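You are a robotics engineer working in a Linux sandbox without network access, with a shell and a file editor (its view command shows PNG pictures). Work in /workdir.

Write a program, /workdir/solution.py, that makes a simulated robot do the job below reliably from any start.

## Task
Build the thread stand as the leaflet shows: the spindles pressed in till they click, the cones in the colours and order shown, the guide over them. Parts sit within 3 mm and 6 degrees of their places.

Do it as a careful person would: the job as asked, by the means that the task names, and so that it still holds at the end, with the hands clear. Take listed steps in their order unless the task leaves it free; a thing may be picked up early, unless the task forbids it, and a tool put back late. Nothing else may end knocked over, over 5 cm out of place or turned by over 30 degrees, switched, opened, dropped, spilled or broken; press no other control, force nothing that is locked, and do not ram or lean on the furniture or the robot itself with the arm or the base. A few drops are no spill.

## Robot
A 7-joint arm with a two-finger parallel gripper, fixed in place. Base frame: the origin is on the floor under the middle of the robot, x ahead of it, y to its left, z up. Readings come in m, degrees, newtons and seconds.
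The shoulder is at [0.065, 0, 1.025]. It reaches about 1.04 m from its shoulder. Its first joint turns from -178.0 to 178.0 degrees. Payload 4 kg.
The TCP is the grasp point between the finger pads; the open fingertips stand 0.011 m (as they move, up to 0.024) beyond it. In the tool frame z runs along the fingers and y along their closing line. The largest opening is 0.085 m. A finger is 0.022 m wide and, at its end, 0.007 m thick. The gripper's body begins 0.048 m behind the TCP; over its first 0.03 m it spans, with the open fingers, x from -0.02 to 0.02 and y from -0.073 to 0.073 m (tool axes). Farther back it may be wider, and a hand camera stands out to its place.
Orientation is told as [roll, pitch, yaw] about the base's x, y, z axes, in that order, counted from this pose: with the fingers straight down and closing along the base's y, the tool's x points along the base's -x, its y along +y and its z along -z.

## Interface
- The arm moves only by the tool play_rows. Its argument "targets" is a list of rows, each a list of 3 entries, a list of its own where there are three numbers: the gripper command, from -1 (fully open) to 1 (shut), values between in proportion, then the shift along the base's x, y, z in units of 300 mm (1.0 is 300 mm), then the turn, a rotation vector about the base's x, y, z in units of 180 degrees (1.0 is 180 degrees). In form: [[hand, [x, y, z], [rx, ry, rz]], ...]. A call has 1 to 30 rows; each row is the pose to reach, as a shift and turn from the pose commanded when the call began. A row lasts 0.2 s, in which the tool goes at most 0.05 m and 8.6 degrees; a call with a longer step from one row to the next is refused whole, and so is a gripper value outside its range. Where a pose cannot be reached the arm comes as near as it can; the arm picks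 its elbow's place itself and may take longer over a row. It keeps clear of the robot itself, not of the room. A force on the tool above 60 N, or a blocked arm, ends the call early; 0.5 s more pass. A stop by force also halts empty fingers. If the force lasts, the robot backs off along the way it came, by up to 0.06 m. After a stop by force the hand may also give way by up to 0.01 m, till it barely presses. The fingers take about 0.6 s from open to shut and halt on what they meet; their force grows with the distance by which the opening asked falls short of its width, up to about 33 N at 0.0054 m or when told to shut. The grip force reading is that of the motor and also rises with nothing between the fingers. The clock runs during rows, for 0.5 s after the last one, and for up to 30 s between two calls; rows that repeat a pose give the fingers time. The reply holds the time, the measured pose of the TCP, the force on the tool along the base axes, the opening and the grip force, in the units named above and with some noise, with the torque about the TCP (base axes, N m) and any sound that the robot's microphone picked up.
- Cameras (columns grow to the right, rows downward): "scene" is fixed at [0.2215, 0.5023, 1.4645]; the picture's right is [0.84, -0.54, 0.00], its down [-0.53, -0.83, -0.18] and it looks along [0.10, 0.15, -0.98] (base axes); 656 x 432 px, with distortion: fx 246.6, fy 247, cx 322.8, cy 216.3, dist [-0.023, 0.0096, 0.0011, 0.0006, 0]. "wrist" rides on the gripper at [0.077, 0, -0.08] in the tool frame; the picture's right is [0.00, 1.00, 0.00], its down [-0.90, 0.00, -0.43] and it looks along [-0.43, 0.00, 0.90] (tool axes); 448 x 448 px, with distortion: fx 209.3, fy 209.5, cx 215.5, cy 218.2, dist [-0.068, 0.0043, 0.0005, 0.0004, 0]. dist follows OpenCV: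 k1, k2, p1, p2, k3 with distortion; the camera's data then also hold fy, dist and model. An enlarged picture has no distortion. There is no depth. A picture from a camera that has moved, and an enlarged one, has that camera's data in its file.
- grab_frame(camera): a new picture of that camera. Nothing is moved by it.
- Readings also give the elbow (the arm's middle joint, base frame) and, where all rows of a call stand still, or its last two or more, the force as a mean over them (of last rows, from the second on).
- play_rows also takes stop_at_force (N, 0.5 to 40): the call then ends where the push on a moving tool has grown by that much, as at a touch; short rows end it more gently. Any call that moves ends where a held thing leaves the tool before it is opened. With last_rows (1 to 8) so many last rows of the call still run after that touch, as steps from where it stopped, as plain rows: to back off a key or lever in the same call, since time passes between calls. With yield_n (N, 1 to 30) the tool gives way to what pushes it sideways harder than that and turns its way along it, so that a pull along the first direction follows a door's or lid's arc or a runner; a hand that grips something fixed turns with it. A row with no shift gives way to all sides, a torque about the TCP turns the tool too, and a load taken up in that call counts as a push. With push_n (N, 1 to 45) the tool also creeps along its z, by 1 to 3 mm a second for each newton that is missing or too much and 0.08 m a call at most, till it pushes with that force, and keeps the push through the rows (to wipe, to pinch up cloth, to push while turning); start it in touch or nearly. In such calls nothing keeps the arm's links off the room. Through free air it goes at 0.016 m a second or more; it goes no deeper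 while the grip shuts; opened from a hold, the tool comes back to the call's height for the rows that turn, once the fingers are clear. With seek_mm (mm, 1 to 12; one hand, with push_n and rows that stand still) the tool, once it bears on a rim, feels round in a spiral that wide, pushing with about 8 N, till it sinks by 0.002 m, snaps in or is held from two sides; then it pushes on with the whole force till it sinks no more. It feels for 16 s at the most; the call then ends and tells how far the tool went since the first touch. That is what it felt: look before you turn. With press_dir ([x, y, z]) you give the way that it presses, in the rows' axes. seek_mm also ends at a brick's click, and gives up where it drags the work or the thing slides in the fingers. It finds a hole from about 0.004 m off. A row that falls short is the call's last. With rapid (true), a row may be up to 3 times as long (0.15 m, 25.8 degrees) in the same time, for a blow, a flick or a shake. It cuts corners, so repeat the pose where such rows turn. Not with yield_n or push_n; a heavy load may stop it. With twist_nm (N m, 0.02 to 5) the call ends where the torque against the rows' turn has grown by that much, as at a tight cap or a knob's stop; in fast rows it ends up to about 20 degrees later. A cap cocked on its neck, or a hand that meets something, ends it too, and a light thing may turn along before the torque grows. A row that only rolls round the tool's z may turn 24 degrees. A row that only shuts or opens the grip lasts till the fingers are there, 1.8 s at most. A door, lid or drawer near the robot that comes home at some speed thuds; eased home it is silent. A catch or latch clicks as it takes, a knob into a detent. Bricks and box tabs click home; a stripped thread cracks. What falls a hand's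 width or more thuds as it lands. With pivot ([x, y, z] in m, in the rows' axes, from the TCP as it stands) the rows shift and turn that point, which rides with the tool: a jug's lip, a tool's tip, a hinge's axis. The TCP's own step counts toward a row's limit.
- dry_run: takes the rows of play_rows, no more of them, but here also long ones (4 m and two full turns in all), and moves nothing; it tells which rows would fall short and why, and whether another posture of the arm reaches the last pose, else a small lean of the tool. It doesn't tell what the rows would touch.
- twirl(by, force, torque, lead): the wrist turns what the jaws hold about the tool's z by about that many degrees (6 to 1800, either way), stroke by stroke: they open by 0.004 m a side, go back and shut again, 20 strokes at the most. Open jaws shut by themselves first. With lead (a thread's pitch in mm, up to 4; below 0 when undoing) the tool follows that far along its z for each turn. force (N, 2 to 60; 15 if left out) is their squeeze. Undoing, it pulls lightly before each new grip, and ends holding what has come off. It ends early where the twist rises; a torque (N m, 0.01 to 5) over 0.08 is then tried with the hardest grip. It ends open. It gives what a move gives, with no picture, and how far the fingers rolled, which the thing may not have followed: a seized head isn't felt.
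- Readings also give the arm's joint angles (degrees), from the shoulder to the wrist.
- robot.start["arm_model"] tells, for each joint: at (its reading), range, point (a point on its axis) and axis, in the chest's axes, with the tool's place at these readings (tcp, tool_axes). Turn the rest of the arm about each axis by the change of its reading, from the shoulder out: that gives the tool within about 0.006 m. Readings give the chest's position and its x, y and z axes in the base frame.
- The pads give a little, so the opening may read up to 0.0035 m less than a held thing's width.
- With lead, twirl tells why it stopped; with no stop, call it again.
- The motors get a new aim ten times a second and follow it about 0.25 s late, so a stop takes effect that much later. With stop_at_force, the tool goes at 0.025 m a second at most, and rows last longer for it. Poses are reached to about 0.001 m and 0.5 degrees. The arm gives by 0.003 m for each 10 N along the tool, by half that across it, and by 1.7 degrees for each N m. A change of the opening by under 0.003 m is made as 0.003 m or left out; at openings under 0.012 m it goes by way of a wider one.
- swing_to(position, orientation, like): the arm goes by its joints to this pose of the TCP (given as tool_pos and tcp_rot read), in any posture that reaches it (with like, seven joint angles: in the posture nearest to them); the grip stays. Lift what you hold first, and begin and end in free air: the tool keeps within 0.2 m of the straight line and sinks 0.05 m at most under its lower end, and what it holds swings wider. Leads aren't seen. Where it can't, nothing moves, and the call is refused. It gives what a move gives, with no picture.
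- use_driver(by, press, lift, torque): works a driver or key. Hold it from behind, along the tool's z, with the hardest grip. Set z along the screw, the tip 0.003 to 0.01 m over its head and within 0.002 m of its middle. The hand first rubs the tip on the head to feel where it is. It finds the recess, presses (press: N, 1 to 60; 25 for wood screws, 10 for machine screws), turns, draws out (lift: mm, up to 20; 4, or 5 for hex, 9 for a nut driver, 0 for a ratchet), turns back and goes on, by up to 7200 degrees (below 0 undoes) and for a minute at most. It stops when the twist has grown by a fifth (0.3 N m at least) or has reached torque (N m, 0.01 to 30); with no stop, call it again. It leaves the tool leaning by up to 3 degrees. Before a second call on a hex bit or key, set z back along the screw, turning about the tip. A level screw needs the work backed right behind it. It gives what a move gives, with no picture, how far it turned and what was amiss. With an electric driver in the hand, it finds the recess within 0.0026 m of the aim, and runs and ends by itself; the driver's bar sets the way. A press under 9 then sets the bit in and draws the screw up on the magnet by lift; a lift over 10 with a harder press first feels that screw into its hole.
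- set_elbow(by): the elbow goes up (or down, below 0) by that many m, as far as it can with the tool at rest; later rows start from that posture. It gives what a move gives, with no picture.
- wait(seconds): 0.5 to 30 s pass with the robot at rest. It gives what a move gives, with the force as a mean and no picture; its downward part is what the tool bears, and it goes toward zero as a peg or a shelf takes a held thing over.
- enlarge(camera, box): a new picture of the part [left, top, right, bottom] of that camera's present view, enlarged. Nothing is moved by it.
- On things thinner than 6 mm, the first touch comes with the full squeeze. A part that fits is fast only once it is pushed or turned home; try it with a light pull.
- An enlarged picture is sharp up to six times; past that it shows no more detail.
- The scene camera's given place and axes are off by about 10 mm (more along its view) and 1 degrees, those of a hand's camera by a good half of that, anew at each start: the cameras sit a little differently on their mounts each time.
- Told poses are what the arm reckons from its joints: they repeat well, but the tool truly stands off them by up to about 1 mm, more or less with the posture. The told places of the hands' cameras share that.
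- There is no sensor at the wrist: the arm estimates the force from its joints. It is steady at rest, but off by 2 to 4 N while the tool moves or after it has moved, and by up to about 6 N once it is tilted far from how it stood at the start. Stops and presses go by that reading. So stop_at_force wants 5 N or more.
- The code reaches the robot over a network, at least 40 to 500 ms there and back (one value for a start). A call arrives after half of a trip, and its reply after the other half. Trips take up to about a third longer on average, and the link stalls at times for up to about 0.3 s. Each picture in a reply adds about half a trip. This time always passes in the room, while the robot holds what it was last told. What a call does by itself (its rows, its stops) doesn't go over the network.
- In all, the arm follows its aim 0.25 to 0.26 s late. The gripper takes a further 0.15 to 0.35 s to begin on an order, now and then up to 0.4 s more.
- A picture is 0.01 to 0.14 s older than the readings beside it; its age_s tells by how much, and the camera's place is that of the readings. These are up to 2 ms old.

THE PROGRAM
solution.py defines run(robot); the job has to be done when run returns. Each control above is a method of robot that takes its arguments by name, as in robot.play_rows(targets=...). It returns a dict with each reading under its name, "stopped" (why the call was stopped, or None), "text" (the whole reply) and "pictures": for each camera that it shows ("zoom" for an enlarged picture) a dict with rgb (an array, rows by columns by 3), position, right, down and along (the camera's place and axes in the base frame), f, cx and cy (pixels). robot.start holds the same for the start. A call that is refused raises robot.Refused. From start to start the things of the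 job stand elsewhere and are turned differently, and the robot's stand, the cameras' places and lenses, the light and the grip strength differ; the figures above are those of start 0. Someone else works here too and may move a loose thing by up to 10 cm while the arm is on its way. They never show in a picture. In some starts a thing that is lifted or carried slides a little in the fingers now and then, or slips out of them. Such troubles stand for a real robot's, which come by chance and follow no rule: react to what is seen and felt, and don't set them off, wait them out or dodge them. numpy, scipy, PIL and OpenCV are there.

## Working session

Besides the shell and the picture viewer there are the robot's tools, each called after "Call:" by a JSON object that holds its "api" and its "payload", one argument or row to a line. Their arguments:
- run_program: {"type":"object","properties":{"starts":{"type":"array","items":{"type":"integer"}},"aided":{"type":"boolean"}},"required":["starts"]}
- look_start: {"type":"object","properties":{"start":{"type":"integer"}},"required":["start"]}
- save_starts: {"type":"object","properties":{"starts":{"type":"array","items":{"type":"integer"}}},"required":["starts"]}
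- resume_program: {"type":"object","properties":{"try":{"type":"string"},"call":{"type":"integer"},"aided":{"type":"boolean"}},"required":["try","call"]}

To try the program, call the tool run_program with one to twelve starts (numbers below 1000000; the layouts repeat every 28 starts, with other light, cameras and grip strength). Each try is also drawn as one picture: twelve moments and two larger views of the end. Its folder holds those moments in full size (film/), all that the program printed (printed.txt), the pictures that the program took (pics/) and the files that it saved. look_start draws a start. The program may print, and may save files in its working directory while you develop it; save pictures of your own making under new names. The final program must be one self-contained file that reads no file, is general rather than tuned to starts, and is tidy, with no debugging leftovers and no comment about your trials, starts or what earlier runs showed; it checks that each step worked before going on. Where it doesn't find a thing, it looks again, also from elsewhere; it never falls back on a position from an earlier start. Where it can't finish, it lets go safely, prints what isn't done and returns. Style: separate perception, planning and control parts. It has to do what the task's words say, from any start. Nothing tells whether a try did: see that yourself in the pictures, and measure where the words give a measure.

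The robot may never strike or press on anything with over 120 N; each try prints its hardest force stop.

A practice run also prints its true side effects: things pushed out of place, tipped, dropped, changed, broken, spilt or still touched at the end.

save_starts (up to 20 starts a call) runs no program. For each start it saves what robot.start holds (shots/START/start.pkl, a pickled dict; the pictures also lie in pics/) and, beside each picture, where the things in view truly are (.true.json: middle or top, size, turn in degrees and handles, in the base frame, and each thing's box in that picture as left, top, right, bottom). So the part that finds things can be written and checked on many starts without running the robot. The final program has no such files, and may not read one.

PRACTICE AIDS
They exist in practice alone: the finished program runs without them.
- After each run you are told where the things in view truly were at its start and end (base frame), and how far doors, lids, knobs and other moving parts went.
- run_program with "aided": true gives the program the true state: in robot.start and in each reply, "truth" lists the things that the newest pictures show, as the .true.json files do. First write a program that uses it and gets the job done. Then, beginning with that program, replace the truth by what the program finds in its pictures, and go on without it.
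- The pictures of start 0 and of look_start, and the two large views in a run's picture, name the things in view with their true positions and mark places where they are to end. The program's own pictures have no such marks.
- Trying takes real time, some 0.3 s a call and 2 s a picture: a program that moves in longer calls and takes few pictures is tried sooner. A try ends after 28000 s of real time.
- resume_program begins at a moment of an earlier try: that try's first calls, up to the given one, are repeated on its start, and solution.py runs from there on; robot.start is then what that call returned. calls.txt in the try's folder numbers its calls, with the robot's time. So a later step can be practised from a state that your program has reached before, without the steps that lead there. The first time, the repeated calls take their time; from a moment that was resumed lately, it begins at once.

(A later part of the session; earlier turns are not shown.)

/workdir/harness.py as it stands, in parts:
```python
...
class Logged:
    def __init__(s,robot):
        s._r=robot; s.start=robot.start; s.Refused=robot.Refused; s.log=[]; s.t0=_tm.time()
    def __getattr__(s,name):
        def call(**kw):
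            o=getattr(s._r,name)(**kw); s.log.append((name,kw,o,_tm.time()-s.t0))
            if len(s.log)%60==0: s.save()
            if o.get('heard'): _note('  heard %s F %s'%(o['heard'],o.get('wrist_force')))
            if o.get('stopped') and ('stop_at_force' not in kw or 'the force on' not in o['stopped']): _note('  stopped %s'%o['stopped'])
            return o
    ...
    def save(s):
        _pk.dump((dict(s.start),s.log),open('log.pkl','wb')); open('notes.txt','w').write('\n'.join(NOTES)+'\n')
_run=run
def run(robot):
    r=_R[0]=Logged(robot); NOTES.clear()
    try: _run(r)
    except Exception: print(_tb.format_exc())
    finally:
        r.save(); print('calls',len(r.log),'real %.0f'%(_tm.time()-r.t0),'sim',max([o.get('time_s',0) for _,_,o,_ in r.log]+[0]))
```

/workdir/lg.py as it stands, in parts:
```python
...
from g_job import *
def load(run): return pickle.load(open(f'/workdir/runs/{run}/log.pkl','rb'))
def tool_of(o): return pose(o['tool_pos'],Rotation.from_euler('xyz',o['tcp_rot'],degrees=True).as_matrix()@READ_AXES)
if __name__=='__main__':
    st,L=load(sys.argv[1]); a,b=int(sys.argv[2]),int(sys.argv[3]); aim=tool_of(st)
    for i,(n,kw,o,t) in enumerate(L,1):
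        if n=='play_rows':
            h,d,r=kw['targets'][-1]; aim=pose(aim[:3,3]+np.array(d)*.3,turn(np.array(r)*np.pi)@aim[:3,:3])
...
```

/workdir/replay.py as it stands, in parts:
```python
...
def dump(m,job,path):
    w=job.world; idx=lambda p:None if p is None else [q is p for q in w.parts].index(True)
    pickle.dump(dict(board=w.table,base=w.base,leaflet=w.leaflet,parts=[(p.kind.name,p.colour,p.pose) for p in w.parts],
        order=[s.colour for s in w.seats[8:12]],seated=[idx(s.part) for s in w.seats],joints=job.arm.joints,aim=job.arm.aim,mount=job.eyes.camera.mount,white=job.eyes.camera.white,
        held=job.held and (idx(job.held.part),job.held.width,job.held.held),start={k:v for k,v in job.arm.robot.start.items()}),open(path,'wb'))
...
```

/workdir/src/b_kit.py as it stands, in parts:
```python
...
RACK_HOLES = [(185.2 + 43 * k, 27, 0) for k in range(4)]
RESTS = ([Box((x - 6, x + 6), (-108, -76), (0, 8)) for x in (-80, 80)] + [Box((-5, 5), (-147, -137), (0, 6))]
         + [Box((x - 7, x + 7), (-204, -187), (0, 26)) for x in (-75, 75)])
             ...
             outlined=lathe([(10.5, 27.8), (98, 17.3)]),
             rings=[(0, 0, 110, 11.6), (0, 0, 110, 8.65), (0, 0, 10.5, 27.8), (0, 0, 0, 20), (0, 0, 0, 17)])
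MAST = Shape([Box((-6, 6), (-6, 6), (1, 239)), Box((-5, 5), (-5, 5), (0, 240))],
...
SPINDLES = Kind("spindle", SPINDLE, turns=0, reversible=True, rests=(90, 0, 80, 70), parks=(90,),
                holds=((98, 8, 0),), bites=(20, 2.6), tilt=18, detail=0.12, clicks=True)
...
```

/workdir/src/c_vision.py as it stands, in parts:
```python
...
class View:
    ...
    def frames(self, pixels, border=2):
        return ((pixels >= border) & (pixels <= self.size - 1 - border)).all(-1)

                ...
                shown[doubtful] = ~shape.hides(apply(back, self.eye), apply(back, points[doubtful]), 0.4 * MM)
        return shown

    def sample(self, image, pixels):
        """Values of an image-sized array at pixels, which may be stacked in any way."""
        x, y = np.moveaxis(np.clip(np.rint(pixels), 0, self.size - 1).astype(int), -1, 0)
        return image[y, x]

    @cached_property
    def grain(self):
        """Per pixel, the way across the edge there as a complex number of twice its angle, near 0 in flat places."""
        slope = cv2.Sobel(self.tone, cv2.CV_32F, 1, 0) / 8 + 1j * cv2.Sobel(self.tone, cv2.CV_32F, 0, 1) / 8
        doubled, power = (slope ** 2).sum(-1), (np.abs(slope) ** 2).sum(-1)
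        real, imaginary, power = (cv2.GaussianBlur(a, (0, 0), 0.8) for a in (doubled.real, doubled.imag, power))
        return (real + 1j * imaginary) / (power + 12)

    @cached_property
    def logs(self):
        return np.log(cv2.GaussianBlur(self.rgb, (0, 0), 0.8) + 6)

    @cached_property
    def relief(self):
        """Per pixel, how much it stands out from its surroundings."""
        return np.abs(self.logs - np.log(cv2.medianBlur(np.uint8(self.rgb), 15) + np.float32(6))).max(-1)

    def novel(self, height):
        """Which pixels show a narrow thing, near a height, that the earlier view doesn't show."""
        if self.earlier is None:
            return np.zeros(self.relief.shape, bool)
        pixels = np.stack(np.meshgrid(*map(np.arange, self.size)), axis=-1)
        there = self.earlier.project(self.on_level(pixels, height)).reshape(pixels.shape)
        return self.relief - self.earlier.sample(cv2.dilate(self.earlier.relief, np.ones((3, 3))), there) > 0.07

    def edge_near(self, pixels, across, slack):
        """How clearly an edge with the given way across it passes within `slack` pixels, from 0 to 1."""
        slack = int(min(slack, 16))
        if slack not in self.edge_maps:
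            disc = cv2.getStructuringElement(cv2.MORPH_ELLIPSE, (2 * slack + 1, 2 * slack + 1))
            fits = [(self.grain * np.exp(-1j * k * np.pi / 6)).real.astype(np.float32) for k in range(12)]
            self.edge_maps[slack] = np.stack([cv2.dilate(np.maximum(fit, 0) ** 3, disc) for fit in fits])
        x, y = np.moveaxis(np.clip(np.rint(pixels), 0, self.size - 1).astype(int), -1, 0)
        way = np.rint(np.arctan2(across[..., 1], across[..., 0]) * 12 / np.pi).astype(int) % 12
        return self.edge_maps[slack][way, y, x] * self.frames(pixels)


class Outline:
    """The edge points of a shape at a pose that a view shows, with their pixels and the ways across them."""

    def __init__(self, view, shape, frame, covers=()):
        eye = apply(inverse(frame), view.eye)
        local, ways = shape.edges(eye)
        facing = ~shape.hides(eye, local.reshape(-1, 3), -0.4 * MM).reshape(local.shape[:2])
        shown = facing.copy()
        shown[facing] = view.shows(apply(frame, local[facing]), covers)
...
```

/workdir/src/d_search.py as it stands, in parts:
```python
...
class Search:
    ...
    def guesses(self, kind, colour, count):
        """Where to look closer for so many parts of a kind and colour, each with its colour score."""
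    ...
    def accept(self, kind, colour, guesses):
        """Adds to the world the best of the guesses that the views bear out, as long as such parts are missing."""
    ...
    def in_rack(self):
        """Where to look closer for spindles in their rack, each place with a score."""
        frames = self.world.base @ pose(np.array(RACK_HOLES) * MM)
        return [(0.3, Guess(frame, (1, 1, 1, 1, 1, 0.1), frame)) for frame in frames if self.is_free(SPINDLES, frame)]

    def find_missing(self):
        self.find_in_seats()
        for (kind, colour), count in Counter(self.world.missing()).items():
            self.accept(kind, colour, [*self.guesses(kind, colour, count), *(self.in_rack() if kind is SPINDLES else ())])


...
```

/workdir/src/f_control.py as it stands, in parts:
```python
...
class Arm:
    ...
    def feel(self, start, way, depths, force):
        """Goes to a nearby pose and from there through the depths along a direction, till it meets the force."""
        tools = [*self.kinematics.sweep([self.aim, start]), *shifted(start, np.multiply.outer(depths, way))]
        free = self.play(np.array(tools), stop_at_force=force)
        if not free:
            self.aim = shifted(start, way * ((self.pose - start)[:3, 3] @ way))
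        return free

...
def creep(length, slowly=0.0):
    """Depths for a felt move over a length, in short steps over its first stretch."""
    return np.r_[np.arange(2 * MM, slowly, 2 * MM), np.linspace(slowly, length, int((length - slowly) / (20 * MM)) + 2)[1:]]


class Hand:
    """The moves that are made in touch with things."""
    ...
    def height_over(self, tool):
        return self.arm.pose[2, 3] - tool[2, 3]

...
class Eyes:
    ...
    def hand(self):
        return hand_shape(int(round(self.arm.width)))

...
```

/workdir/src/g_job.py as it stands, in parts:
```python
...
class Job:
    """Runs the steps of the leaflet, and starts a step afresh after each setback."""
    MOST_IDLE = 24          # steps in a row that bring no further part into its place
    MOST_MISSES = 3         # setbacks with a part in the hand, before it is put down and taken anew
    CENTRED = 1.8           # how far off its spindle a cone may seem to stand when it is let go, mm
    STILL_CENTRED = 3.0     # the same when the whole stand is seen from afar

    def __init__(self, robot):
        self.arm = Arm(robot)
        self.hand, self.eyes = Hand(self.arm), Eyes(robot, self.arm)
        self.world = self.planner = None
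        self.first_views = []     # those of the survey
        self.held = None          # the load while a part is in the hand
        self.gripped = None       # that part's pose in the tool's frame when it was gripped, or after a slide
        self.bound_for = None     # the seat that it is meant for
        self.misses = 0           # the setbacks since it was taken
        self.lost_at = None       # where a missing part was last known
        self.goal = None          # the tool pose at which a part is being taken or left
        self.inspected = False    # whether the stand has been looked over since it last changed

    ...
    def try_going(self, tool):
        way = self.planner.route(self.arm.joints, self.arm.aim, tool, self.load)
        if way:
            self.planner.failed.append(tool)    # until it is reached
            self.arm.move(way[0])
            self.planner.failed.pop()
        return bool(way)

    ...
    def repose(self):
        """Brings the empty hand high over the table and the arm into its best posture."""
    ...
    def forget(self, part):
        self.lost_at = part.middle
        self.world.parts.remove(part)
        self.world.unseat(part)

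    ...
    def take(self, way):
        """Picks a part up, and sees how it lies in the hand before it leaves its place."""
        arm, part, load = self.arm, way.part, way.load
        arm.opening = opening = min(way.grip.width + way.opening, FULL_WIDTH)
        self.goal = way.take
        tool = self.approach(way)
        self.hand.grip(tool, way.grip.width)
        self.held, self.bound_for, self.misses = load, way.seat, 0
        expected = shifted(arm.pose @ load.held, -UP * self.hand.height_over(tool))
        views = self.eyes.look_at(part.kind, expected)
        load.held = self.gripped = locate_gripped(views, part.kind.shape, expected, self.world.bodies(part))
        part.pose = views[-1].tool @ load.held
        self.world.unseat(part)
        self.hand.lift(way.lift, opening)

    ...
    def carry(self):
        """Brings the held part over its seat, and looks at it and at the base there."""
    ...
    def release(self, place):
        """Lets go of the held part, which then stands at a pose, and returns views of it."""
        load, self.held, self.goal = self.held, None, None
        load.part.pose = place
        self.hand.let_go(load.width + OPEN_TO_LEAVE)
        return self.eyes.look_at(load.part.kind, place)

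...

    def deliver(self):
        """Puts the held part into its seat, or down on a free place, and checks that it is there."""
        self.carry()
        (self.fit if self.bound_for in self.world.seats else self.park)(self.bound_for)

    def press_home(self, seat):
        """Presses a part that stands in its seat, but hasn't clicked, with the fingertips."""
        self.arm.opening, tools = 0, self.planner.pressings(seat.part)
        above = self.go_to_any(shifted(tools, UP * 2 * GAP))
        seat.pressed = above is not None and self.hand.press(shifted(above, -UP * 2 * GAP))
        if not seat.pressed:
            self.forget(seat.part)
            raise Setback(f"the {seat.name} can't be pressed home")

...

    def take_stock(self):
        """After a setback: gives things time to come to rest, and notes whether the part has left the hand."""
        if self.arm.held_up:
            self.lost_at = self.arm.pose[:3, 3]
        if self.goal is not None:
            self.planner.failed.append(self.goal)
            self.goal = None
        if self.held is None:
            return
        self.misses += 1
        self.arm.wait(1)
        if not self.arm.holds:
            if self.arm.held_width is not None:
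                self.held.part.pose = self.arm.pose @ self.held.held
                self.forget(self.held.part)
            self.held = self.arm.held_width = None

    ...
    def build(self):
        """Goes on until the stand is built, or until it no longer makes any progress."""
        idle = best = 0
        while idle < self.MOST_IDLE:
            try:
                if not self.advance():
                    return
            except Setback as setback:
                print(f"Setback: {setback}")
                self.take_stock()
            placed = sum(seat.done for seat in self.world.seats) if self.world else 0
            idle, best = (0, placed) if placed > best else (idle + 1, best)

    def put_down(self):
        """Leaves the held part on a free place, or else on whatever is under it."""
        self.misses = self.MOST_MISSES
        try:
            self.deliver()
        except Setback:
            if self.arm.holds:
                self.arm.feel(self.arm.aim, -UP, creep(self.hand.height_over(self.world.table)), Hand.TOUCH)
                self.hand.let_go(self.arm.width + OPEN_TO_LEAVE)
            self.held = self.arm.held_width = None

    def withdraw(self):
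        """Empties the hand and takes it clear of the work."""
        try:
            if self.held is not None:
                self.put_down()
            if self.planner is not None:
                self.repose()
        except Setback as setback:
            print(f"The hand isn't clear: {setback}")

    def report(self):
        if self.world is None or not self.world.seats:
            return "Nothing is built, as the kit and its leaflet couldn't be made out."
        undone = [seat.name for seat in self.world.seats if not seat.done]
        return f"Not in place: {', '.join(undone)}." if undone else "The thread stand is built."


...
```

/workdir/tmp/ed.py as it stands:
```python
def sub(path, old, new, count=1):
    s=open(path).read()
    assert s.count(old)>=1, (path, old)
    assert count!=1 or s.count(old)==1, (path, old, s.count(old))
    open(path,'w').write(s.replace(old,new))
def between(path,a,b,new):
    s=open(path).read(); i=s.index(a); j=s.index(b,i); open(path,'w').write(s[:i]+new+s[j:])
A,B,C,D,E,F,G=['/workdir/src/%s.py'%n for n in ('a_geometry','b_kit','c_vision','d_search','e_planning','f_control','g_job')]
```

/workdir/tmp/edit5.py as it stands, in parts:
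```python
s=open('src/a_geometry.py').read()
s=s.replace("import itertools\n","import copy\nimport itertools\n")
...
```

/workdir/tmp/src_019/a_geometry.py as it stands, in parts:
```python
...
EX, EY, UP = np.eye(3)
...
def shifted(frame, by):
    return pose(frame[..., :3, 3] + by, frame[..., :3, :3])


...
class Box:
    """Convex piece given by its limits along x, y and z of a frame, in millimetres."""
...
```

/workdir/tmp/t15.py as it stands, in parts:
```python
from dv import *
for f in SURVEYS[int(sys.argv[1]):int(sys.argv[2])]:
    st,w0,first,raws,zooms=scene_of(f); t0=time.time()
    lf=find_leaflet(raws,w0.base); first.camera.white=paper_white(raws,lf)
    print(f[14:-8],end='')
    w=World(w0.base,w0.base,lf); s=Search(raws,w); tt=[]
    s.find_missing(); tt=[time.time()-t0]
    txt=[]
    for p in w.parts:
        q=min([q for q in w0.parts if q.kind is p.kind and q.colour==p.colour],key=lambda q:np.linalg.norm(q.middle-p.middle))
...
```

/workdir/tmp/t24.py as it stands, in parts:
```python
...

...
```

```bash
cd /workdir/tmp && cat > e61.py <<'EOF'
from ed import *
sub(B,"Box((-5, 5), (-147, -137), (0, 6))","Box((-5, 5), (-147, -137), (0, 26))")
sub(B,'''             rings=[(0, 0, 110, 11.6), (0, 0, 110, 8.65), (0, 0, 10.5, 27.8), (0, 0, 0, 20), (0, 0, 0, 17)])''',
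'''             rings=[(0, 0, z, r) for z, r in ((110, 11.6), (110, 8.65), (102, 12.4), (10.5, 27.8), (0, 20), (0, 17))])''')
between(C,'    def edge_near(self','class Outline:','''    @cached_property
    def edge_fits(self):
        """For each of twelve ways across and each pixel, how clearly an edge lies there, from 0 to 255."""
        fits = ((self.grain * np.exp(-1j * k * np.pi / 6)).real for k in range(12))
        return [np.uint8(255 * np.clip(fit, 0, 1) ** 3) for fit in fits]

    def edge_near(self, pixels, across, slack):
        """How clearly an edge with the given way across it passes within `slack` pixels, from 0 to 1."""
        slack = int(min(slack, 16))
        if slack not in self.edge_maps:
            disc = cv2.getStructuringElement(cv2.MORPH_ELLIPSE, (2 * slack + 1, 2 * slack + 1))
            self.edge_maps[slack] = np.stack([cv2.dilate(fit, disc) for fit in self.edge_fits])
        x, y = np.moveaxis(np.clip(np.rint(pixels), 0, self.size - 1).astype(int), -1, 0)
        way = np.rint(np.arctan2(across[..., 1], across[..., 0]) * 12 / np.pi).astype(int) % 12
        return self.edge_maps[slack][way, y, x] * self.frames(pixels) / 255


''')
sub(D,'''            self.accept(kind, colour, [*self.guesses(kind, colour, count), *(self.in_rack() if kind is SPINDLES else ())])
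''','''            racked = self.in_rack() if kind is SPINDLES else []
            self.accept(kind, colour, [*self.guesses(kind, colour, count), *racked])
            for view in self.views:
                view.edge_maps.clear()      # they take up much memory
''')
sub(G,'''    MOST_IDLE = 24          # steps in a row that bring no further part into its place
    MOST_MISSES = 3         # setbacks with a part in the hand, before it is put down and taken anew
''','''    MOST_IDLE = 30          # steps in a row that bring no further part into its place
    MOST_MISSES = 3         # setbacks with a part in the hand before it is parked, and then before it is put back
''')
sub(G,'''        self.bound_for = None     # the seat that it is meant for
''','''        self.taken_at = None      # the tool's pose over the place that it came from
        self.bound_for = None     # the seat that it is meant for
''')
sub(G,'''        self.held, self.bound_for, self.misses = load, way.seat, 0
''','''        self.held, self.taken_at, self.bound_for, self.misses = load, shifted(tool, UP * way.lift), way.seat, 0
''')
between(G,'    def deliver(self):','    def press_home(','''    def put_back(self):
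        """Sets the held part down by feel where it was taken, or else on whatever is under it."""
        arm, load = self.arm, self.held
        if self.misses == 2 * self.MOST_MISSES:
            self.try_going(self.taken_at)
        arm.feel(arm.aim, -UP, creep(self.hand.height_over(self.world.table)), Hand.TOUCH)
        self.release(arm.pose @ load.held)
        self.forget(load.part)

    def deliver(self):
        """Puts the held part into its seat, or down on a free place, and checks that it is there."""
        if self.misses >= 2 * self.MOST_MISSES:
            self.put_back()
        else:
            self.carry()
            (self.fit if self.bound_for in self.world.seats else self.park)(self.bound_for)

''')
between(G,'    def put_down(self):','    def report(self):','''    def withdraw(self):
        """Empties the hand and takes it clear of the work."""
        self.misses = max(self.misses, self.MOST_MISSES)
        for _ in range(3 * self.MOST_MISSES):
            try:
                if self.held is not None:
                    self.deliver()
                if self.planner is not None:
                    self.repose()
                return
            except Setback as setback:
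                self.take_stock(setback)
        print("The hand may not be clear of the work.")

''')
sub(G,'''                print(f"Setback: {setback}")
                self.take_stock()
''','''                self.take_stock(setback)
''')
sub(G,'''    def take_stock(self):
        """After a setback: gives things time to come to rest, and notes whether the part has left the hand."""
''','''    def take_stock(self, setback):
        """After a setback: gives things time to come to rest, and notes whether the part has left the hand."""
        print(f"Setback: {setback}")
''')
H='/workdir/harness.py'
sub(H,"s._r=robot; s.start=robot.start; s.Refused=robot.Refused; s.log=[]; s.t0=_tm.time()","s._r=robot; s.start=robot.start; s.Refused=robot.Refused; s.log=[]; s.t0=_tm.time(); s.f=open('log.pkl','wb'); _pk.dump(dict(s.start),s.f)")
sub(H,"s.log.append((name,kw,o,_tm.time()-s.t0))\n            if len(s.log)%60==0: s.save()","_pk.dump((name,kw,o,_tm.time()-s.t0),s.f); s.log.append(o.get('time_s',0))\n            if len(s.log)%10==0: s.save()")
sub(H,"_pk.dump((dict(s.start),s.log),open('log.pkl','wb')); open","s.f.flush(); open")
sub(H,"'sim',max([o.get('time_s',0) for _,_,o,_ in r.log]+[0]))","'cpu %.0f'%_tm.process_time(),'MB',__import__('resource').getrusage(0).ru_maxrss//1024)")
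sub('/workdir/lg.py',"def load(run): return pickle.load(open(f'/workdir/runs/{run}/log.pkl','rb'))",'''def load(run):
    f=open(f'/workdir/runs/{run}/log.pkl','rb'); st=pickle.load(f); L=[]
    if isinstance(st,tuple): return st
    try:
        while True: L.append(pickle.load(f))
    except Exception: return st,L''')
EOF
python3 e61.py && cd .. && python3 build.py harness.py && cat endstate.py && cat > tmp/z5.py <<'EOF'
import resource,sys
sys.argv=['',0,3]
exec(open('/workdir/tmp/t15.py').read())
print(resource.getrusage(0).ru_maxrss//1024)
EOF
./py tmp/z5.py; ./py tmp/t24.py 0 27 18 14
```

```text
2308 lines
from lg import *
def last_truth(L):
    for n,k,o,t in L[::-1]:
        T=o.get('truth',[])
        if sum('cone' in t['name'] for t in T)>=7 and any('stand base' in t['name'] for t in T): return T
for run in sys.argv[1:]:
    st,L=load(run); T=last_truth(L)
    if not T: continue
    b=true_base(T); print(run)
    for name in ('spindle','holder','thread cone','mast','guide'):
        P=sorted([(apply(inverse(b),t['centre'])/MM).round(1).tolist()+[t['tilt']] for t in T if name in t['name']])
        print('  ',name,[ [round(p[0]-min(HOLES,key=lambda h:abs(h[0]-p[0]))[0],1),round(p[1]+15,1),p[2],p[3]] if name in('spindle','holder','thread cone') else p for p in P if abs(p[0])<150])
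012_start0      [] 18s
012_start18      [] 19s
012_start22      [] 17s
355
012_start0 blac c0.5 34/34 4s | blac c1.0 34/34HUB 3s | blac c1.2 44/34 2s | blac c1.5 34/34 1s | whic c0.0 20/20 2s | bluc c0.1 20/20 1s | yelc c0.1 20/20 1s | redc(PARK) c18.5 37/33 o25 n9 82s | redc c2.7 39/58 n1 3s | whim c4.6 26/64 o25 2s | teag c2.4 20/20 1s {7: 33, 3: 45, 'step0': 4}
013_start27 blac c0.5 34/34 4s | blac c1.0 28/28 3s | blac c1.5 34/34 n2HUB 2s | blac c1.7 34/34 1s | whic c0.0 20/20 2s | bluc c0.1 20/20 2s | yelc c0.2 20/20 1s | redc(PARK) c11.7 26/21 o25 n2 98s | redc c3.1 39/58 n2 2s | team(PARK) c4.6 1/1 31s | whim c4.3 26/64 o25 2s | teag c3.6 35/14 n1 1s {7: 41, 'step0': 14, 3: 10, 5: 10}
012_start18 blac c0.6 34/34 4s | blac c1.0 34/34 3s | blac c1.3 28/28 2s | blac c1.9 28/28 1s | yelc c0.0 20/20 2s | bluc c0.1 20/20 1s | whic c0.3 26/26HUB 1s | redc c0.8 32/32 1s | whim c5.1 26/64 o25 n1 2s | teag(PARK) c7.0 0/1 n1 3s | teag c3.2 47/26 0s {7: 19, 5: 5}
013_start14 blac c0.8 34/34 4s | blac c1.1 34/34 n2HUB 6s | blac c1.3 46/34 2s | blac c1.7 34/34 1s | whic c0.0 20/20 3s | bluc c0.1 20/20 2s | yelc c0.1 20/20 1s | redc c0.4 20/20 1s | whim c4.1 26/64 o25 2s | teag c2.5 6/14 0s {7: 162}
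```

Call:
{"api": "run_program", "payload": {
  "starts": [116,122,123,124,125,126,127,134],
  "aided": true
}}

```text
start 116: the program ran to its end; ended at 619 s after 367 calls; force stops 0; side effects: none; picture: runs/021_start116/film.png
truly, at the start (base frame, m): cone holder middle [0.438, 0.219, 0.77], turned 137.0 degrees; white thread cone middle [0.039, 0.653, 0.805], turned -135.0 degrees; cone holder middle [0.496, 0.138, 0.767], turned 63.0 degrees; red thread cone middle [0.228, 0.667, 0.805], turned -45.0 degrees; cone holder middle [0.459, 0.301, 0.77], turned -45.0 degrees; yellow thread cone middle [0.0, 0.583, 0.805], turned -23.0 degrees; cone holder middle [0.571, 0.202, 0.766], turned 128.0 degrees; blue thread cone middle [0.12, 0.506, 0.805], turned 153.0 degrees; mast middle [0.293, 0.434, 0.764], turned -130.0 degrees; thread guide middle [0.239, 0.381, 0.77], turned -45.0 degrees; spindle middle [0.508, 0.388, 0.805], turned -45.0 degrees; spindle middle [0.538, 0.357, 0.805], turned -45.0 degrees; spindle middle [0.568, 0.327, 0.805], turned -45.0 degrees; spindle middle [0.599, 0.297, 0.805], turned -45.0 degrees; thread stand job board middle [0.302, 0.444, 0.758], turned -45.0 degrees; thread stand base middle [0.358, 0.499, 0.773], turned -45.0 degrees
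truly, at the end (base frame, m): cone holder middle [0.373, 0.463, 0.788], turned 91.0 degrees; white thread cone middle [0.268, 0.567, 0.827], turned -133.0 degrees; cone holder middle [0.321, 0.515, 0.788], turned 33.0 degrees; red thread cone middle [0.321, 0.515, 0.827], turned -50.0 degrees; cone holder middle [0.426, 0.411, 0.788], turned -47.0 degrees; yellow thread cone middle [0.374, 0.462, 0.827], turned 25.0 degrees; cone holder middle [0.269, 0.568, 0.788], turned 157.0 degrees; blue thread cone middle [0.425, 0.41, 0.827], turned 166.0 degrees; mast middle [0.383, 0.525, 0.888], turned 135.0 degrees; thread guide middle [0.362, 0.505, 1.001], turned -45.0 degrees; spindle middle [0.426, 0.41, 0.81], turned -45.0 degrees; thread stand base middle [0.358, 0.499, 0.773], turned -45.0 degrees; thread stand job board middle [0.302, 0.444, 0.758], turned -45.0 degrees; thread stand leaflet middle [0.489, 0.628, 0.873], turned -47.0 degrees; green thread cone middle [0.136, 0.695, 0.805], turned -45.0 degrees
Setback: the yellow cone doesn't sit right
Setback: the yellow cone didn't go home
The thread stand is built.
calls 367 real 2434 cpu 96 MB 272

start 122: the program ran to its end; ended at 623 s after 328 calls; force stops 0; side effects: none; picture: runs/021_start122/film.png
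truly, at the start (base frame, m): cone holder middle [0.367, 0.248, 0.77], turned 177.0 degrees; white thread cone middle [-0.007, 0.59, 0.805], turned 81.0 degrees; cone holder middle [0.482, 0.12, 0.767], turned 120.0 degrees; red thread cone middle [0.222, 0.763, 0.797], turned 27.0 degrees; cone holder middle [0.493, 0.323, 0.77], turned -123.0 degrees; yellow thread cone middle [0.129, 0.521, 0.805], turned 10.0 degrees; cone holder middle [0.557, 0.262, 0.77], turned 146.0 degrees; blue thread cone middle [0.097, 0.622, 0.805], turned 73.0 degrees; mast middle [0.293, 0.434, 0.764], turned -132.0 degrees; thread guide middle [0.239, 0.381, 0.77], turned -45.0 degrees; spindle middle [0.508, 0.388, 0.805], turned -45.0 degrees; spindle middle [0.538, 0.357, 0.805], turned -45.0 degrees; spindle middle [0.568, 0.327, 0.805], turned -45.0 degrees; spindle middle [0.599, 0.297, 0.805], turned -45.0 degrees; green thread cone middle [0.136, 0.695, 0.805], turned -45.0 degrees; thread stand job board middle [0.302, 0.444, 0.758], turned -45.0 degrees
truly, at the end (base frame, m): cone holder middle [0.373, 0.463, 0.788], turned 131.0 degrees; white thread cone middle [0.268, 0.567, 0.827], turned 81.0 degrees; cone holder middle [0.321, 0.515, 0.788], turned 108.0 degrees; red thread cone middle [0.321, 0.514, 0.827], turned 58.0 degrees; cone holder middle [0.426, 0.411, 0.788], turned -124.0 degrees; yellow thread cone middle [0.373, 0.462, 0.827], turned 12.0 degrees; cone holder middle [0.269, 0.568, 0.788], turned 146.0 degrees; blue thread cone middle [0.425, 0.411, 0.827], turned 79.0 degrees; mast middle [0.383, 0.524, 0.888], turned 135.0 degrees; thread guide middle [0.362, 0.505, 1.001], turned -45.0 degrees; spindle middle [0.426, 0.41, 0.81], turned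 -45.0 degrees; thread stand base middle [0.358, 0.499, 0.773], turned -45.0 degrees; thread stand job board middle [0.303, 0.444, 0.758], turned -45.0 degrees; thread stand leaflet middle [0.538, 0.579, 0.873], turned -46.0 degrees; green thread cone middle [0.136, 0.695, 0.805], turned -45.0 degrees
The thread stand is built.
calls 328 real 2408 cpu 87 MB 272

start 123: the program ran to its end; ended at 670 s after 324 calls; force stops 0; side effects: none; picture: runs/021_start123/film.png
truly, at the start (base frame, m): cone holder middle [0.354, 0.316, 0.77], turned -32.0 degrees; white thread cone middle [0.035, 0.711, 0.805], turned -176.0 degrees; cone holder middle [0.469, 0.177, 0.767], turned 42.0 degrees; red thread cone middle [0.228, 0.738, 0.805], turned -45.0 degrees; cone holder middle [0.459, 0.372, 0.77], turned -45.0 degrees; yellow thread cone middle [0.097, 0.617, 0.805], turned 50.0 degrees; cone holder middle [0.536, 0.304, 0.77], turned 56.0 degrees; blue thread cone middle [0.161, 0.67, 0.805], turned -45.0 degrees; mast middle [0.293, 0.505, 0.764], turned -131.0 degrees; thread guide middle [0.239, 0.452, 0.77], turned -45.0 degrees; spindle middle [0.508, 0.458, 0.805], turned -45.0 degrees; spindle middle [0.538, 0.428, 0.805], turned -45.0 degrees; spindle middle [0.568, 0.398, 0.805], turned -45.0 degrees; spindle middle [0.599, 0.367, 0.805], turned -45.0 degrees; thread stand job board middle [0.302, 0.515, 0.758], turned -45.0 degrees; green thread cone middle [0.136, 0.766, 0.805], turned -45.0 degrees
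truly, at the end (base frame, m): cone holder middle [0.373, 0.534, 0.788], turned 13.0 degrees; white thread cone middle [0.268, 0.638, 0.827], turned -177.0 degrees; cone holder middle [0.321, 0.586, 0.788], turned 13.0 degrees; red thread cone middle [0.321, 0.586, 0.827], turned -22.0 degrees; cone holder middle [0.426, 0.481, 0.788], turned -48.0 degrees; yellow thread cone middle [0.374, 0.533, 0.827], turned 47.0 degrees; cone holder middle [0.269, 0.638, 0.788], turned 84.0 degrees; blue thread cone middle [0.426, 0.481, 0.827], turned -41.0 degrees; mast middle [0.383, 0.595, 0.888], turned 45.0 degrees; thread guide middle [0.363, 0.575, 1.001], turned -45.0 degrees; spindle middle [0.426, 0.481, 0.81], turned -45.0 degrees; spindle middle [0.373, 0.533, 0.81], turned -45.0 degrees; spindle middle [0.321, 0.586, 0.81], turned -45.0 degrees; thread stand job board middle [0.303, 0.515, 0.758], turned -45.0 degrees; thread stand base middle [0.358, 0.57, 0.773], turned -45.0 degrees; thread stand leaflet middle [0.484, 0.696, 0.873], turned -45.0 degrees
The thread stand is built.
calls 324 real 2532 cpu 82 MB 275

start 124: the program ran to its end; ended at 574 s after 328 calls; force stops 0; side effects: none; picture: runs/021_start124/film.png
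truly, at the start (base frame, m): cone holder middle [0.281, 0.294, 0.77], turned -17.0 degrees; white thread cone middle [-0.026, 0.733, 0.805], turned -99.0 degrees; cone holder middle [0.508, 0.29, 0.767], turned 69.0 degrees; red thread cone middle [0.157, 0.738, 0.805], turned -45.0 degrees; cone holder middle [0.397, 0.246, 0.77], turned -24.0 degrees; yellow thread cone middle [-0.058, 0.634, 0.805], turned -76.0 degrees; cone holder middle [0.59, 0.386, 0.766], turned -51.0 degrees; blue thread cone middle [0.079, 0.618, 0.805], turned 22.0 degrees; mast middle [0.222, 0.505, 0.764], turned -130.0 degrees; thread guide middle [0.169, 0.452, 0.77], turned -45.0 degrees; spindle middle [0.437, 0.458, 0.805], turned -45.0 degrees; spindle middle [0.467, 0.428, 0.805], turned -45.0 degrees; spindle middle [0.498, 0.398, 0.805], turned -45.0 degrees; spindle middle [0.528, 0.367, 0.805], turned -45.0 degrees; thread stand job board middle [0.232, 0.515, 0.758], turned -45.0 degrees; thread stand base middle [0.287, 0.57, 0.773], turned -45.0 degrees
truly, at the end (base frame, m): cone holder middle [0.303, 0.534, 0.788], turned 55.0 degrees; white thread cone middle [0.198, 0.638, 0.827], turned -99.0 degrees; cone holder middle [0.197, 0.638, 0.788], turned 69.0 degrees; red thread cone middle [0.251, 0.585, 0.827], turned -50.0 degrees; cone holder middle [0.25, 0.586, 0.788], turned -89.0 degrees; yellow thread cone middle [0.303, 0.533, 0.827], turned -73.0 degrees; cone holder middle [0.355, 0.481, 0.788], turned -43.0 degrees; blue thread cone middle [0.355, 0.481, 0.827], turned 16.0 degrees; mast middle [0.312, 0.595, 0.888], turned 45.0 degrees; thread guide middle [0.292, 0.575, 1.001], turned -45.0 degrees; spindle middle [0.355, 0.481, 0.81], turned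 -45.0 degrees; spindle middle [0.302, 0.533, 0.81], turned -45.0 degrees; spindle middle [0.25, 0.586, 0.81], turned -44.0 degrees; spindle middle [0.198, 0.638, 0.81], turned -45.0 degrees; thread stand job board middle [0.232, 0.515, 0.758], turned -45.0 degrees; thread stand base middle [0.287, 0.57, 0.773], turned -45.0 degrees
The thread stand is built.
calls 328 real 2245 cpu 84 MB 274

start 125: the program ran to its end; ended at 655 s after 341 calls; force stops 0; side effects: none; picture: runs/021_start125/film.png
truly, at the start (base frame, m): cone holder middle [0.37, 0.212, 0.77], turned 157.0 degrees; white thread cone middle [0.034, 0.646, 0.805], turned -163.0 degrees; cone holder middle [0.451, 0.168, 0.77], turned -45.0 degrees; red thread cone middle [0.228, 0.667, 0.805], turned -45.0 degrees; cone holder middle [0.411, 0.289, 0.77], turned -134.0 degrees; yellow thread cone middle [0.041, 0.526, 0.805], turned 60.0 degrees; cone holder middle [0.522, 0.218, 0.77], turned 120.0 degrees; blue thread cone middle [0.161, 0.6, 0.805], turned -45.0 degrees; mast middle [0.293, 0.434, 0.764], turned -130.0 degrees; thread guide middle [0.239, 0.381, 0.77], turned -45.0 degrees; spindle middle [0.508, 0.388, 0.805], turned -45.0 degrees; spindle middle [0.538, 0.357, 0.805], turned -45.0 degrees; spindle middle [0.568, 0.327, 0.805], turned -45.0 degrees; spindle middle [0.599, 0.297, 0.805], turned -45.0 degrees; thread stand job board middle [0.302, 0.444, 0.758], turned -45.0 degrees; thread stand base middle [0.358, 0.499, 0.773], turned -45.0 degrees
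truly, at the end (base frame, m): cone holder middle [0.373, 0.463, 0.788], turned -129.0 degrees; white thread cone middle [0.267, 0.567, 0.827], turned -170.0 degrees; cone holder middle [0.321, 0.516, 0.788], turned -88.0 degrees; red thread cone middle [0.32, 0.514, 0.827], turned -44.0 degrees; cone holder middle [0.268, 0.568, 0.788], turned -101.0 degrees; yellow thread cone middle [0.373, 0.463, 0.827], turned 60.0 degrees; cone holder middle [0.425, 0.411, 0.788], turned 137.0 degrees; blue thread cone middle [0.425, 0.41, 0.827], turned -42.0 degrees; mast middle [0.383, 0.524, 0.888], turned 135.0 degrees; thread guide middle [0.363, 0.504, 1.001], turned -45.0 degrees; spindle middle [0.425, 0.41, 0.81], turned -45.0 degrees; thread stand base middle [0.358, 0.499, 0.773], turned -45.0 degrees; thread stand job board middle [0.302, 0.444, 0.758], turned -45.0 degrees; thread stand leaflet middle [0.468, 0.642, 0.873], turned -44.0 degrees; green thread cone middle [0.136, 0.695, 0.805], turned -45.0 degrees
Setback: the part slipped out of the fingers
The thread stand is built.
calls 341 real 2499 cpu 92 MB 275

start 126: the program ran to its end; ended at 600 s after 329 calls; force stops 0; side effects: none; picture: runs/021_start126/film.png
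truly, at the start (base frame, m): cone holder middle [0.325, 0.238, 0.77], turned -25.0 degrees; white thread cone middle [-0.055, 0.692, 0.805], turned 4.0 degrees; cone holder middle [0.373, 0.149, 0.766], turned -16.0 degrees; red thread cone middle [0.105, 0.767, 0.805], turned 167.0 degrees; cone holder middle [0.354, 0.337, 0.77], turned -45.0 degrees; yellow thread cone middle [-0.076, 0.571, 0.805], turned -14.0 degrees; cone holder middle [0.416, 0.274, 0.77], turned -45.0 degrees; blue thread cone middle [0.016, 0.601, 0.805], turned -45.0 degrees; mast middle [0.187, 0.47, 0.764], turned -130.0 degrees; thread guide middle [0.162, 0.381, 0.768], turned -44.0 degrees; spindle middle [0.402, 0.423, 0.805], turned -45.0 degrees; spindle middle [0.432, 0.392, 0.805], turned -45.0 degrees; spindle middle [0.462, 0.362, 0.805], turned -45.0 degrees; spindle middle [0.493, 0.332, 0.805], turned -45.0 degrees
truly, at the end (base frame, m): cone holder middle [0.267, 0.498, 0.788], turned -101.0 degrees; white thread cone middle [0.162, 0.602, 0.827], turned 8.0 degrees; cone holder middle [0.215, 0.55, 0.788], turned -76.0 degrees; red thread cone middle [0.214, 0.551, 0.827], turned -152.0 degrees; cone holder middle [0.163, 0.603, 0.788], turned -16.0 degrees; yellow thread cone middle [0.267, 0.498, 0.827], turned -14.0 degrees; cone holder middle [0.32, 0.446, 0.788], turned -42.0 degrees; blue thread cone middle [0.318, 0.445, 0.827], turned -38.0 degrees; mast middle [0.277, 0.56, 0.888], turned 135.0 degrees; thread guide middle [0.256, 0.54, 1.001], turned -45.0 degrees; spindle middle [0.32, 0.446, 0.81], turned -45.0 degrees; thread stand base middle [0.252, 0.535, 0.773], turned -45.0 degrees; thread stand job board middle [0.197, 0.479, 0.758], turned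 -45.0 degrees; thread stand leaflet middle [0.391, 0.649, 0.873], turned -44.0 degrees; green thread cone middle [0.03, 0.73, 0.805], turned -45.0 degrees
Setback: a part isn't where it was
The thread stand is built.
calls 329 real 2302 cpu 98 MB 276

start 127: the program ran to its end; ended at 703 s after 370 calls; force stops 0; side effects: none; picture: runs/021_start127/film.png
truly, at the start (base frame, m): cone holder middle [0.336, 0.236, 0.77], turned 51.0 degrees; white thread cone middle [0.037, 0.68, 0.805], turned 20.0 degrees; cone holder middle [0.416, 0.204, 0.77], turned -45.0 degrees; red thread cone middle [0.165, 0.769, 0.805], turned 138.0 degrees; cone holder middle [0.427, 0.347, 0.77], turned 157.0 degrees; yellow thread cone middle [0.055, 0.564, 0.805], turned -45.0 degrees; cone holder middle [0.531, 0.27, 0.77], turned -152.0 degrees; blue thread cone middle [0.126, 0.635, 0.805], turned -45.0 degrees; mast middle [0.257, 0.47, 0.764], turned -131.0 degrees; thread guide middle [0.204, 0.416, 0.77], turned -45.0 degrees; spindle middle [0.472, 0.423, 0.805], turned -45.0 degrees; spindle middle [0.503, 0.393, 0.805], turned -45.0 degrees; spindle middle [0.533, 0.362, 0.805], turned -45.0 degrees; spindle middle [0.563, 0.332, 0.805], turned -45.0 degrees; thread stand job board middle [0.267, 0.48, 0.758], turned -45.0 degrees; thread stand base middle [0.322, 0.535, 0.773], turned -45.0 degrees
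truly, at the end (base frame, m): cone holder middle [0.337, 0.498, 0.788], turned -9.0 degrees; white thread cone middle [0.233, 0.602, 0.827], turned 22.0 degrees; cone holder middle [0.286, 0.551, 0.788], turned -103.0 degrees; red thread cone middle [0.286, 0.55, 0.827], turned 176.0 degrees; cone holder middle [0.39, 0.446, 0.788], turned 158.0 degrees; yellow thread cone middle [0.338, 0.498, 0.827], turned 4.0 degrees; cone holder middle [0.234, 0.603, 0.788], turned -124.0 degrees; blue thread cone middle [0.39, 0.445, 0.827], turned -45.0 degrees; mast middle [0.347, 0.56, 0.888], turned 135.0 degrees; thread guide middle [0.327, 0.54, 1.001], turned -45.0 degrees; spindle middle [0.39, 0.446, 0.81], turned -45.0 degrees; spindle middle [0.338, 0.498, 0.81], turned -45.0 degrees; spindle middle [0.285, 0.55, 0.81], turned -45.0 degrees; spindle middle [0.233, 0.603, 0.81], turned -45.0 degrees; thread stand job board middle [0.267, 0.48, 0.758], turned -45.0 degrees; thread stand base middle [0.322, 0.535, 0.773], turned -45.0 degrees
Setback: there is no free way for the arm
Setback: the yellow cone didn't go home
Setback: the yellow cone doesn't sit right
The thread stand is built.
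calls 370 real 2764 cpu 97 MB 275

start 134: the program ran to its end; ended at 781 s after 461 calls; force stops 0; side effects: none; picture: runs/021_start134/film.png
truly, at the start (base frame, m): cone holder middle [0.702, 0.036, 0.77], turned -11.0 degrees; white thread cone middle [0.741, -0.462, 0.805], turned 105.0 degrees; cone holder middle [0.704, 0.209, 0.766], turned 130.0 degrees; red thread cone middle [0.453, -0.44, 0.795], turned 83.0 degrees; cone holder middle [0.587, 0.099, 0.77], turned -54.0 degrees; yellow thread cone middle [0.738, -0.38, 0.805], turned -169.0 degrees; cone holder middle [0.59, 0.213, 0.766], turned -24.0 degrees; blue thread cone middle [0.57, -0.36, 0.805], turned 40.0 degrees; mast middle [0.636, -0.15, 0.764], turned 3.0 degrees; thread guide middle [0.711, -0.15, 0.77], turned 90.0 degrees; spindle middle [0.517, 0.035, 0.805], turned 90.0 degrees; spindle middle [0.517, 0.078, 0.805], turned 90.0 degrees; spindle middle [0.517, 0.121, 0.805], turned 90.0 degrees; spindle middle [0.517, 0.164, 0.805], turned 90.0 degrees; thread stand leaflet middle [0.364, -0.087, 0.873], turned 90.0 degrees
truly, at the end (base frame, m): cone holder middle [0.559, -0.039, 0.788], turned -14.0 degrees; white thread cone middle [0.559, -0.26, 0.827], turned 117.0 degrees; cone holder middle [0.56, -0.261, 0.788], turned 130.0 degrees; red thread cone middle [0.559, -0.187, 0.827], turned 89.0 degrees; cone holder middle [0.559, -0.113, 0.788], turned -77.0 degrees; yellow thread cone middle [0.559, -0.112, 0.827], turned 161.0 degrees; cone holder middle [0.559, -0.186, 0.788], turned -28.0 degrees; blue thread cone middle [0.558, -0.038, 0.827], turned 43.0 degrees; mast middle [0.509, -0.15, 0.888], turned -90.0 degrees; thread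 guide middle [0.537, -0.15, 1.001], turned 90.0 degrees; spindle middle [0.559, -0.039, 0.81], turned 105.0 degrees; thread stand leaflet middle [0.364, -0.087, 0.873], turned 90.0 degrees; thread stand base middle [0.544, -0.15, 0.773], turned 90.0 degrees; thread stand job board middle [0.622, -0.15, 0.758], turned 90.0 degrees
Setback: the part slipped out of the fingers
Setback: the part slipped out of the fingers
Setback: the part slipped out of the fingers
Setback: the white cone isn't in its seat
Setback: the white mast isn't in its seat
Setback: the white mast isn't in its seat
Setback: the white mast isn't in its seat
Setback: the white mast isn't in its seat
Setback: the white mast isn't in its seat
Traceback (most recent call last):
  File "solution.py", line 2305, in run
    try: _run(r)
         ~~~~^^^
  File "solution.py", line 2251, in run
    job.build()
    ~~~~~~~~~^^
  File "solution.py", line 2221, in build
    if not self.advance():
           ~~~~~~~~~~~~^^
  File "solution.py", line 2205, in advance
    self.inspect()
    ~~~~~~~~~~~~^^
  File "solution.py", line 2273, in new
    try: out=old(self,*a,**k)
             ~~~^^^^^^^^^^^^^
  File "solution.py", line 2188, in inspect
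    self.check(seat, views, self.STILL_CENTRED)
    ~~~~~~~~~~^^^^^^^^^^^^^^^^^^^^^^^^^^^^^^^^^
  File "solution.py", line 2095, in check
    if not sits_right(self.world, seat, frame, slack + 0.4 * seat.amiss):
           ~~~~~~~~~~^^^^^^^^^^^^^^^^^^^^^^^^^^^^^^^^^^^^^^^^^^^^^^^^^^^
  File "solution.py", line 2287, in sits_right
    ok=_sr(world,seat,frame,slack); _note('  sits %s %s %s'%(seat.name,_f(inverse(world.place_of(seat))@frame),ok)); return ok
  File "solution.py", line 1047, in sits_right
    off = step_of(inverse(world.place_of(seat)) @ frame)
                          ~~~~~~~~~~~~~~^^^^^^
  File "solution.py", line 454, in place_of
    mouth = raised(seat.carrier.part.pose @ seat.offset, seat.entry)
                   ^^^^^^^^^^^^^^^^^^^^^^
AttributeError: 'NoneType' object has no attribute 'pose'

calls 461 real 2874 cpu 119 MB 373
```

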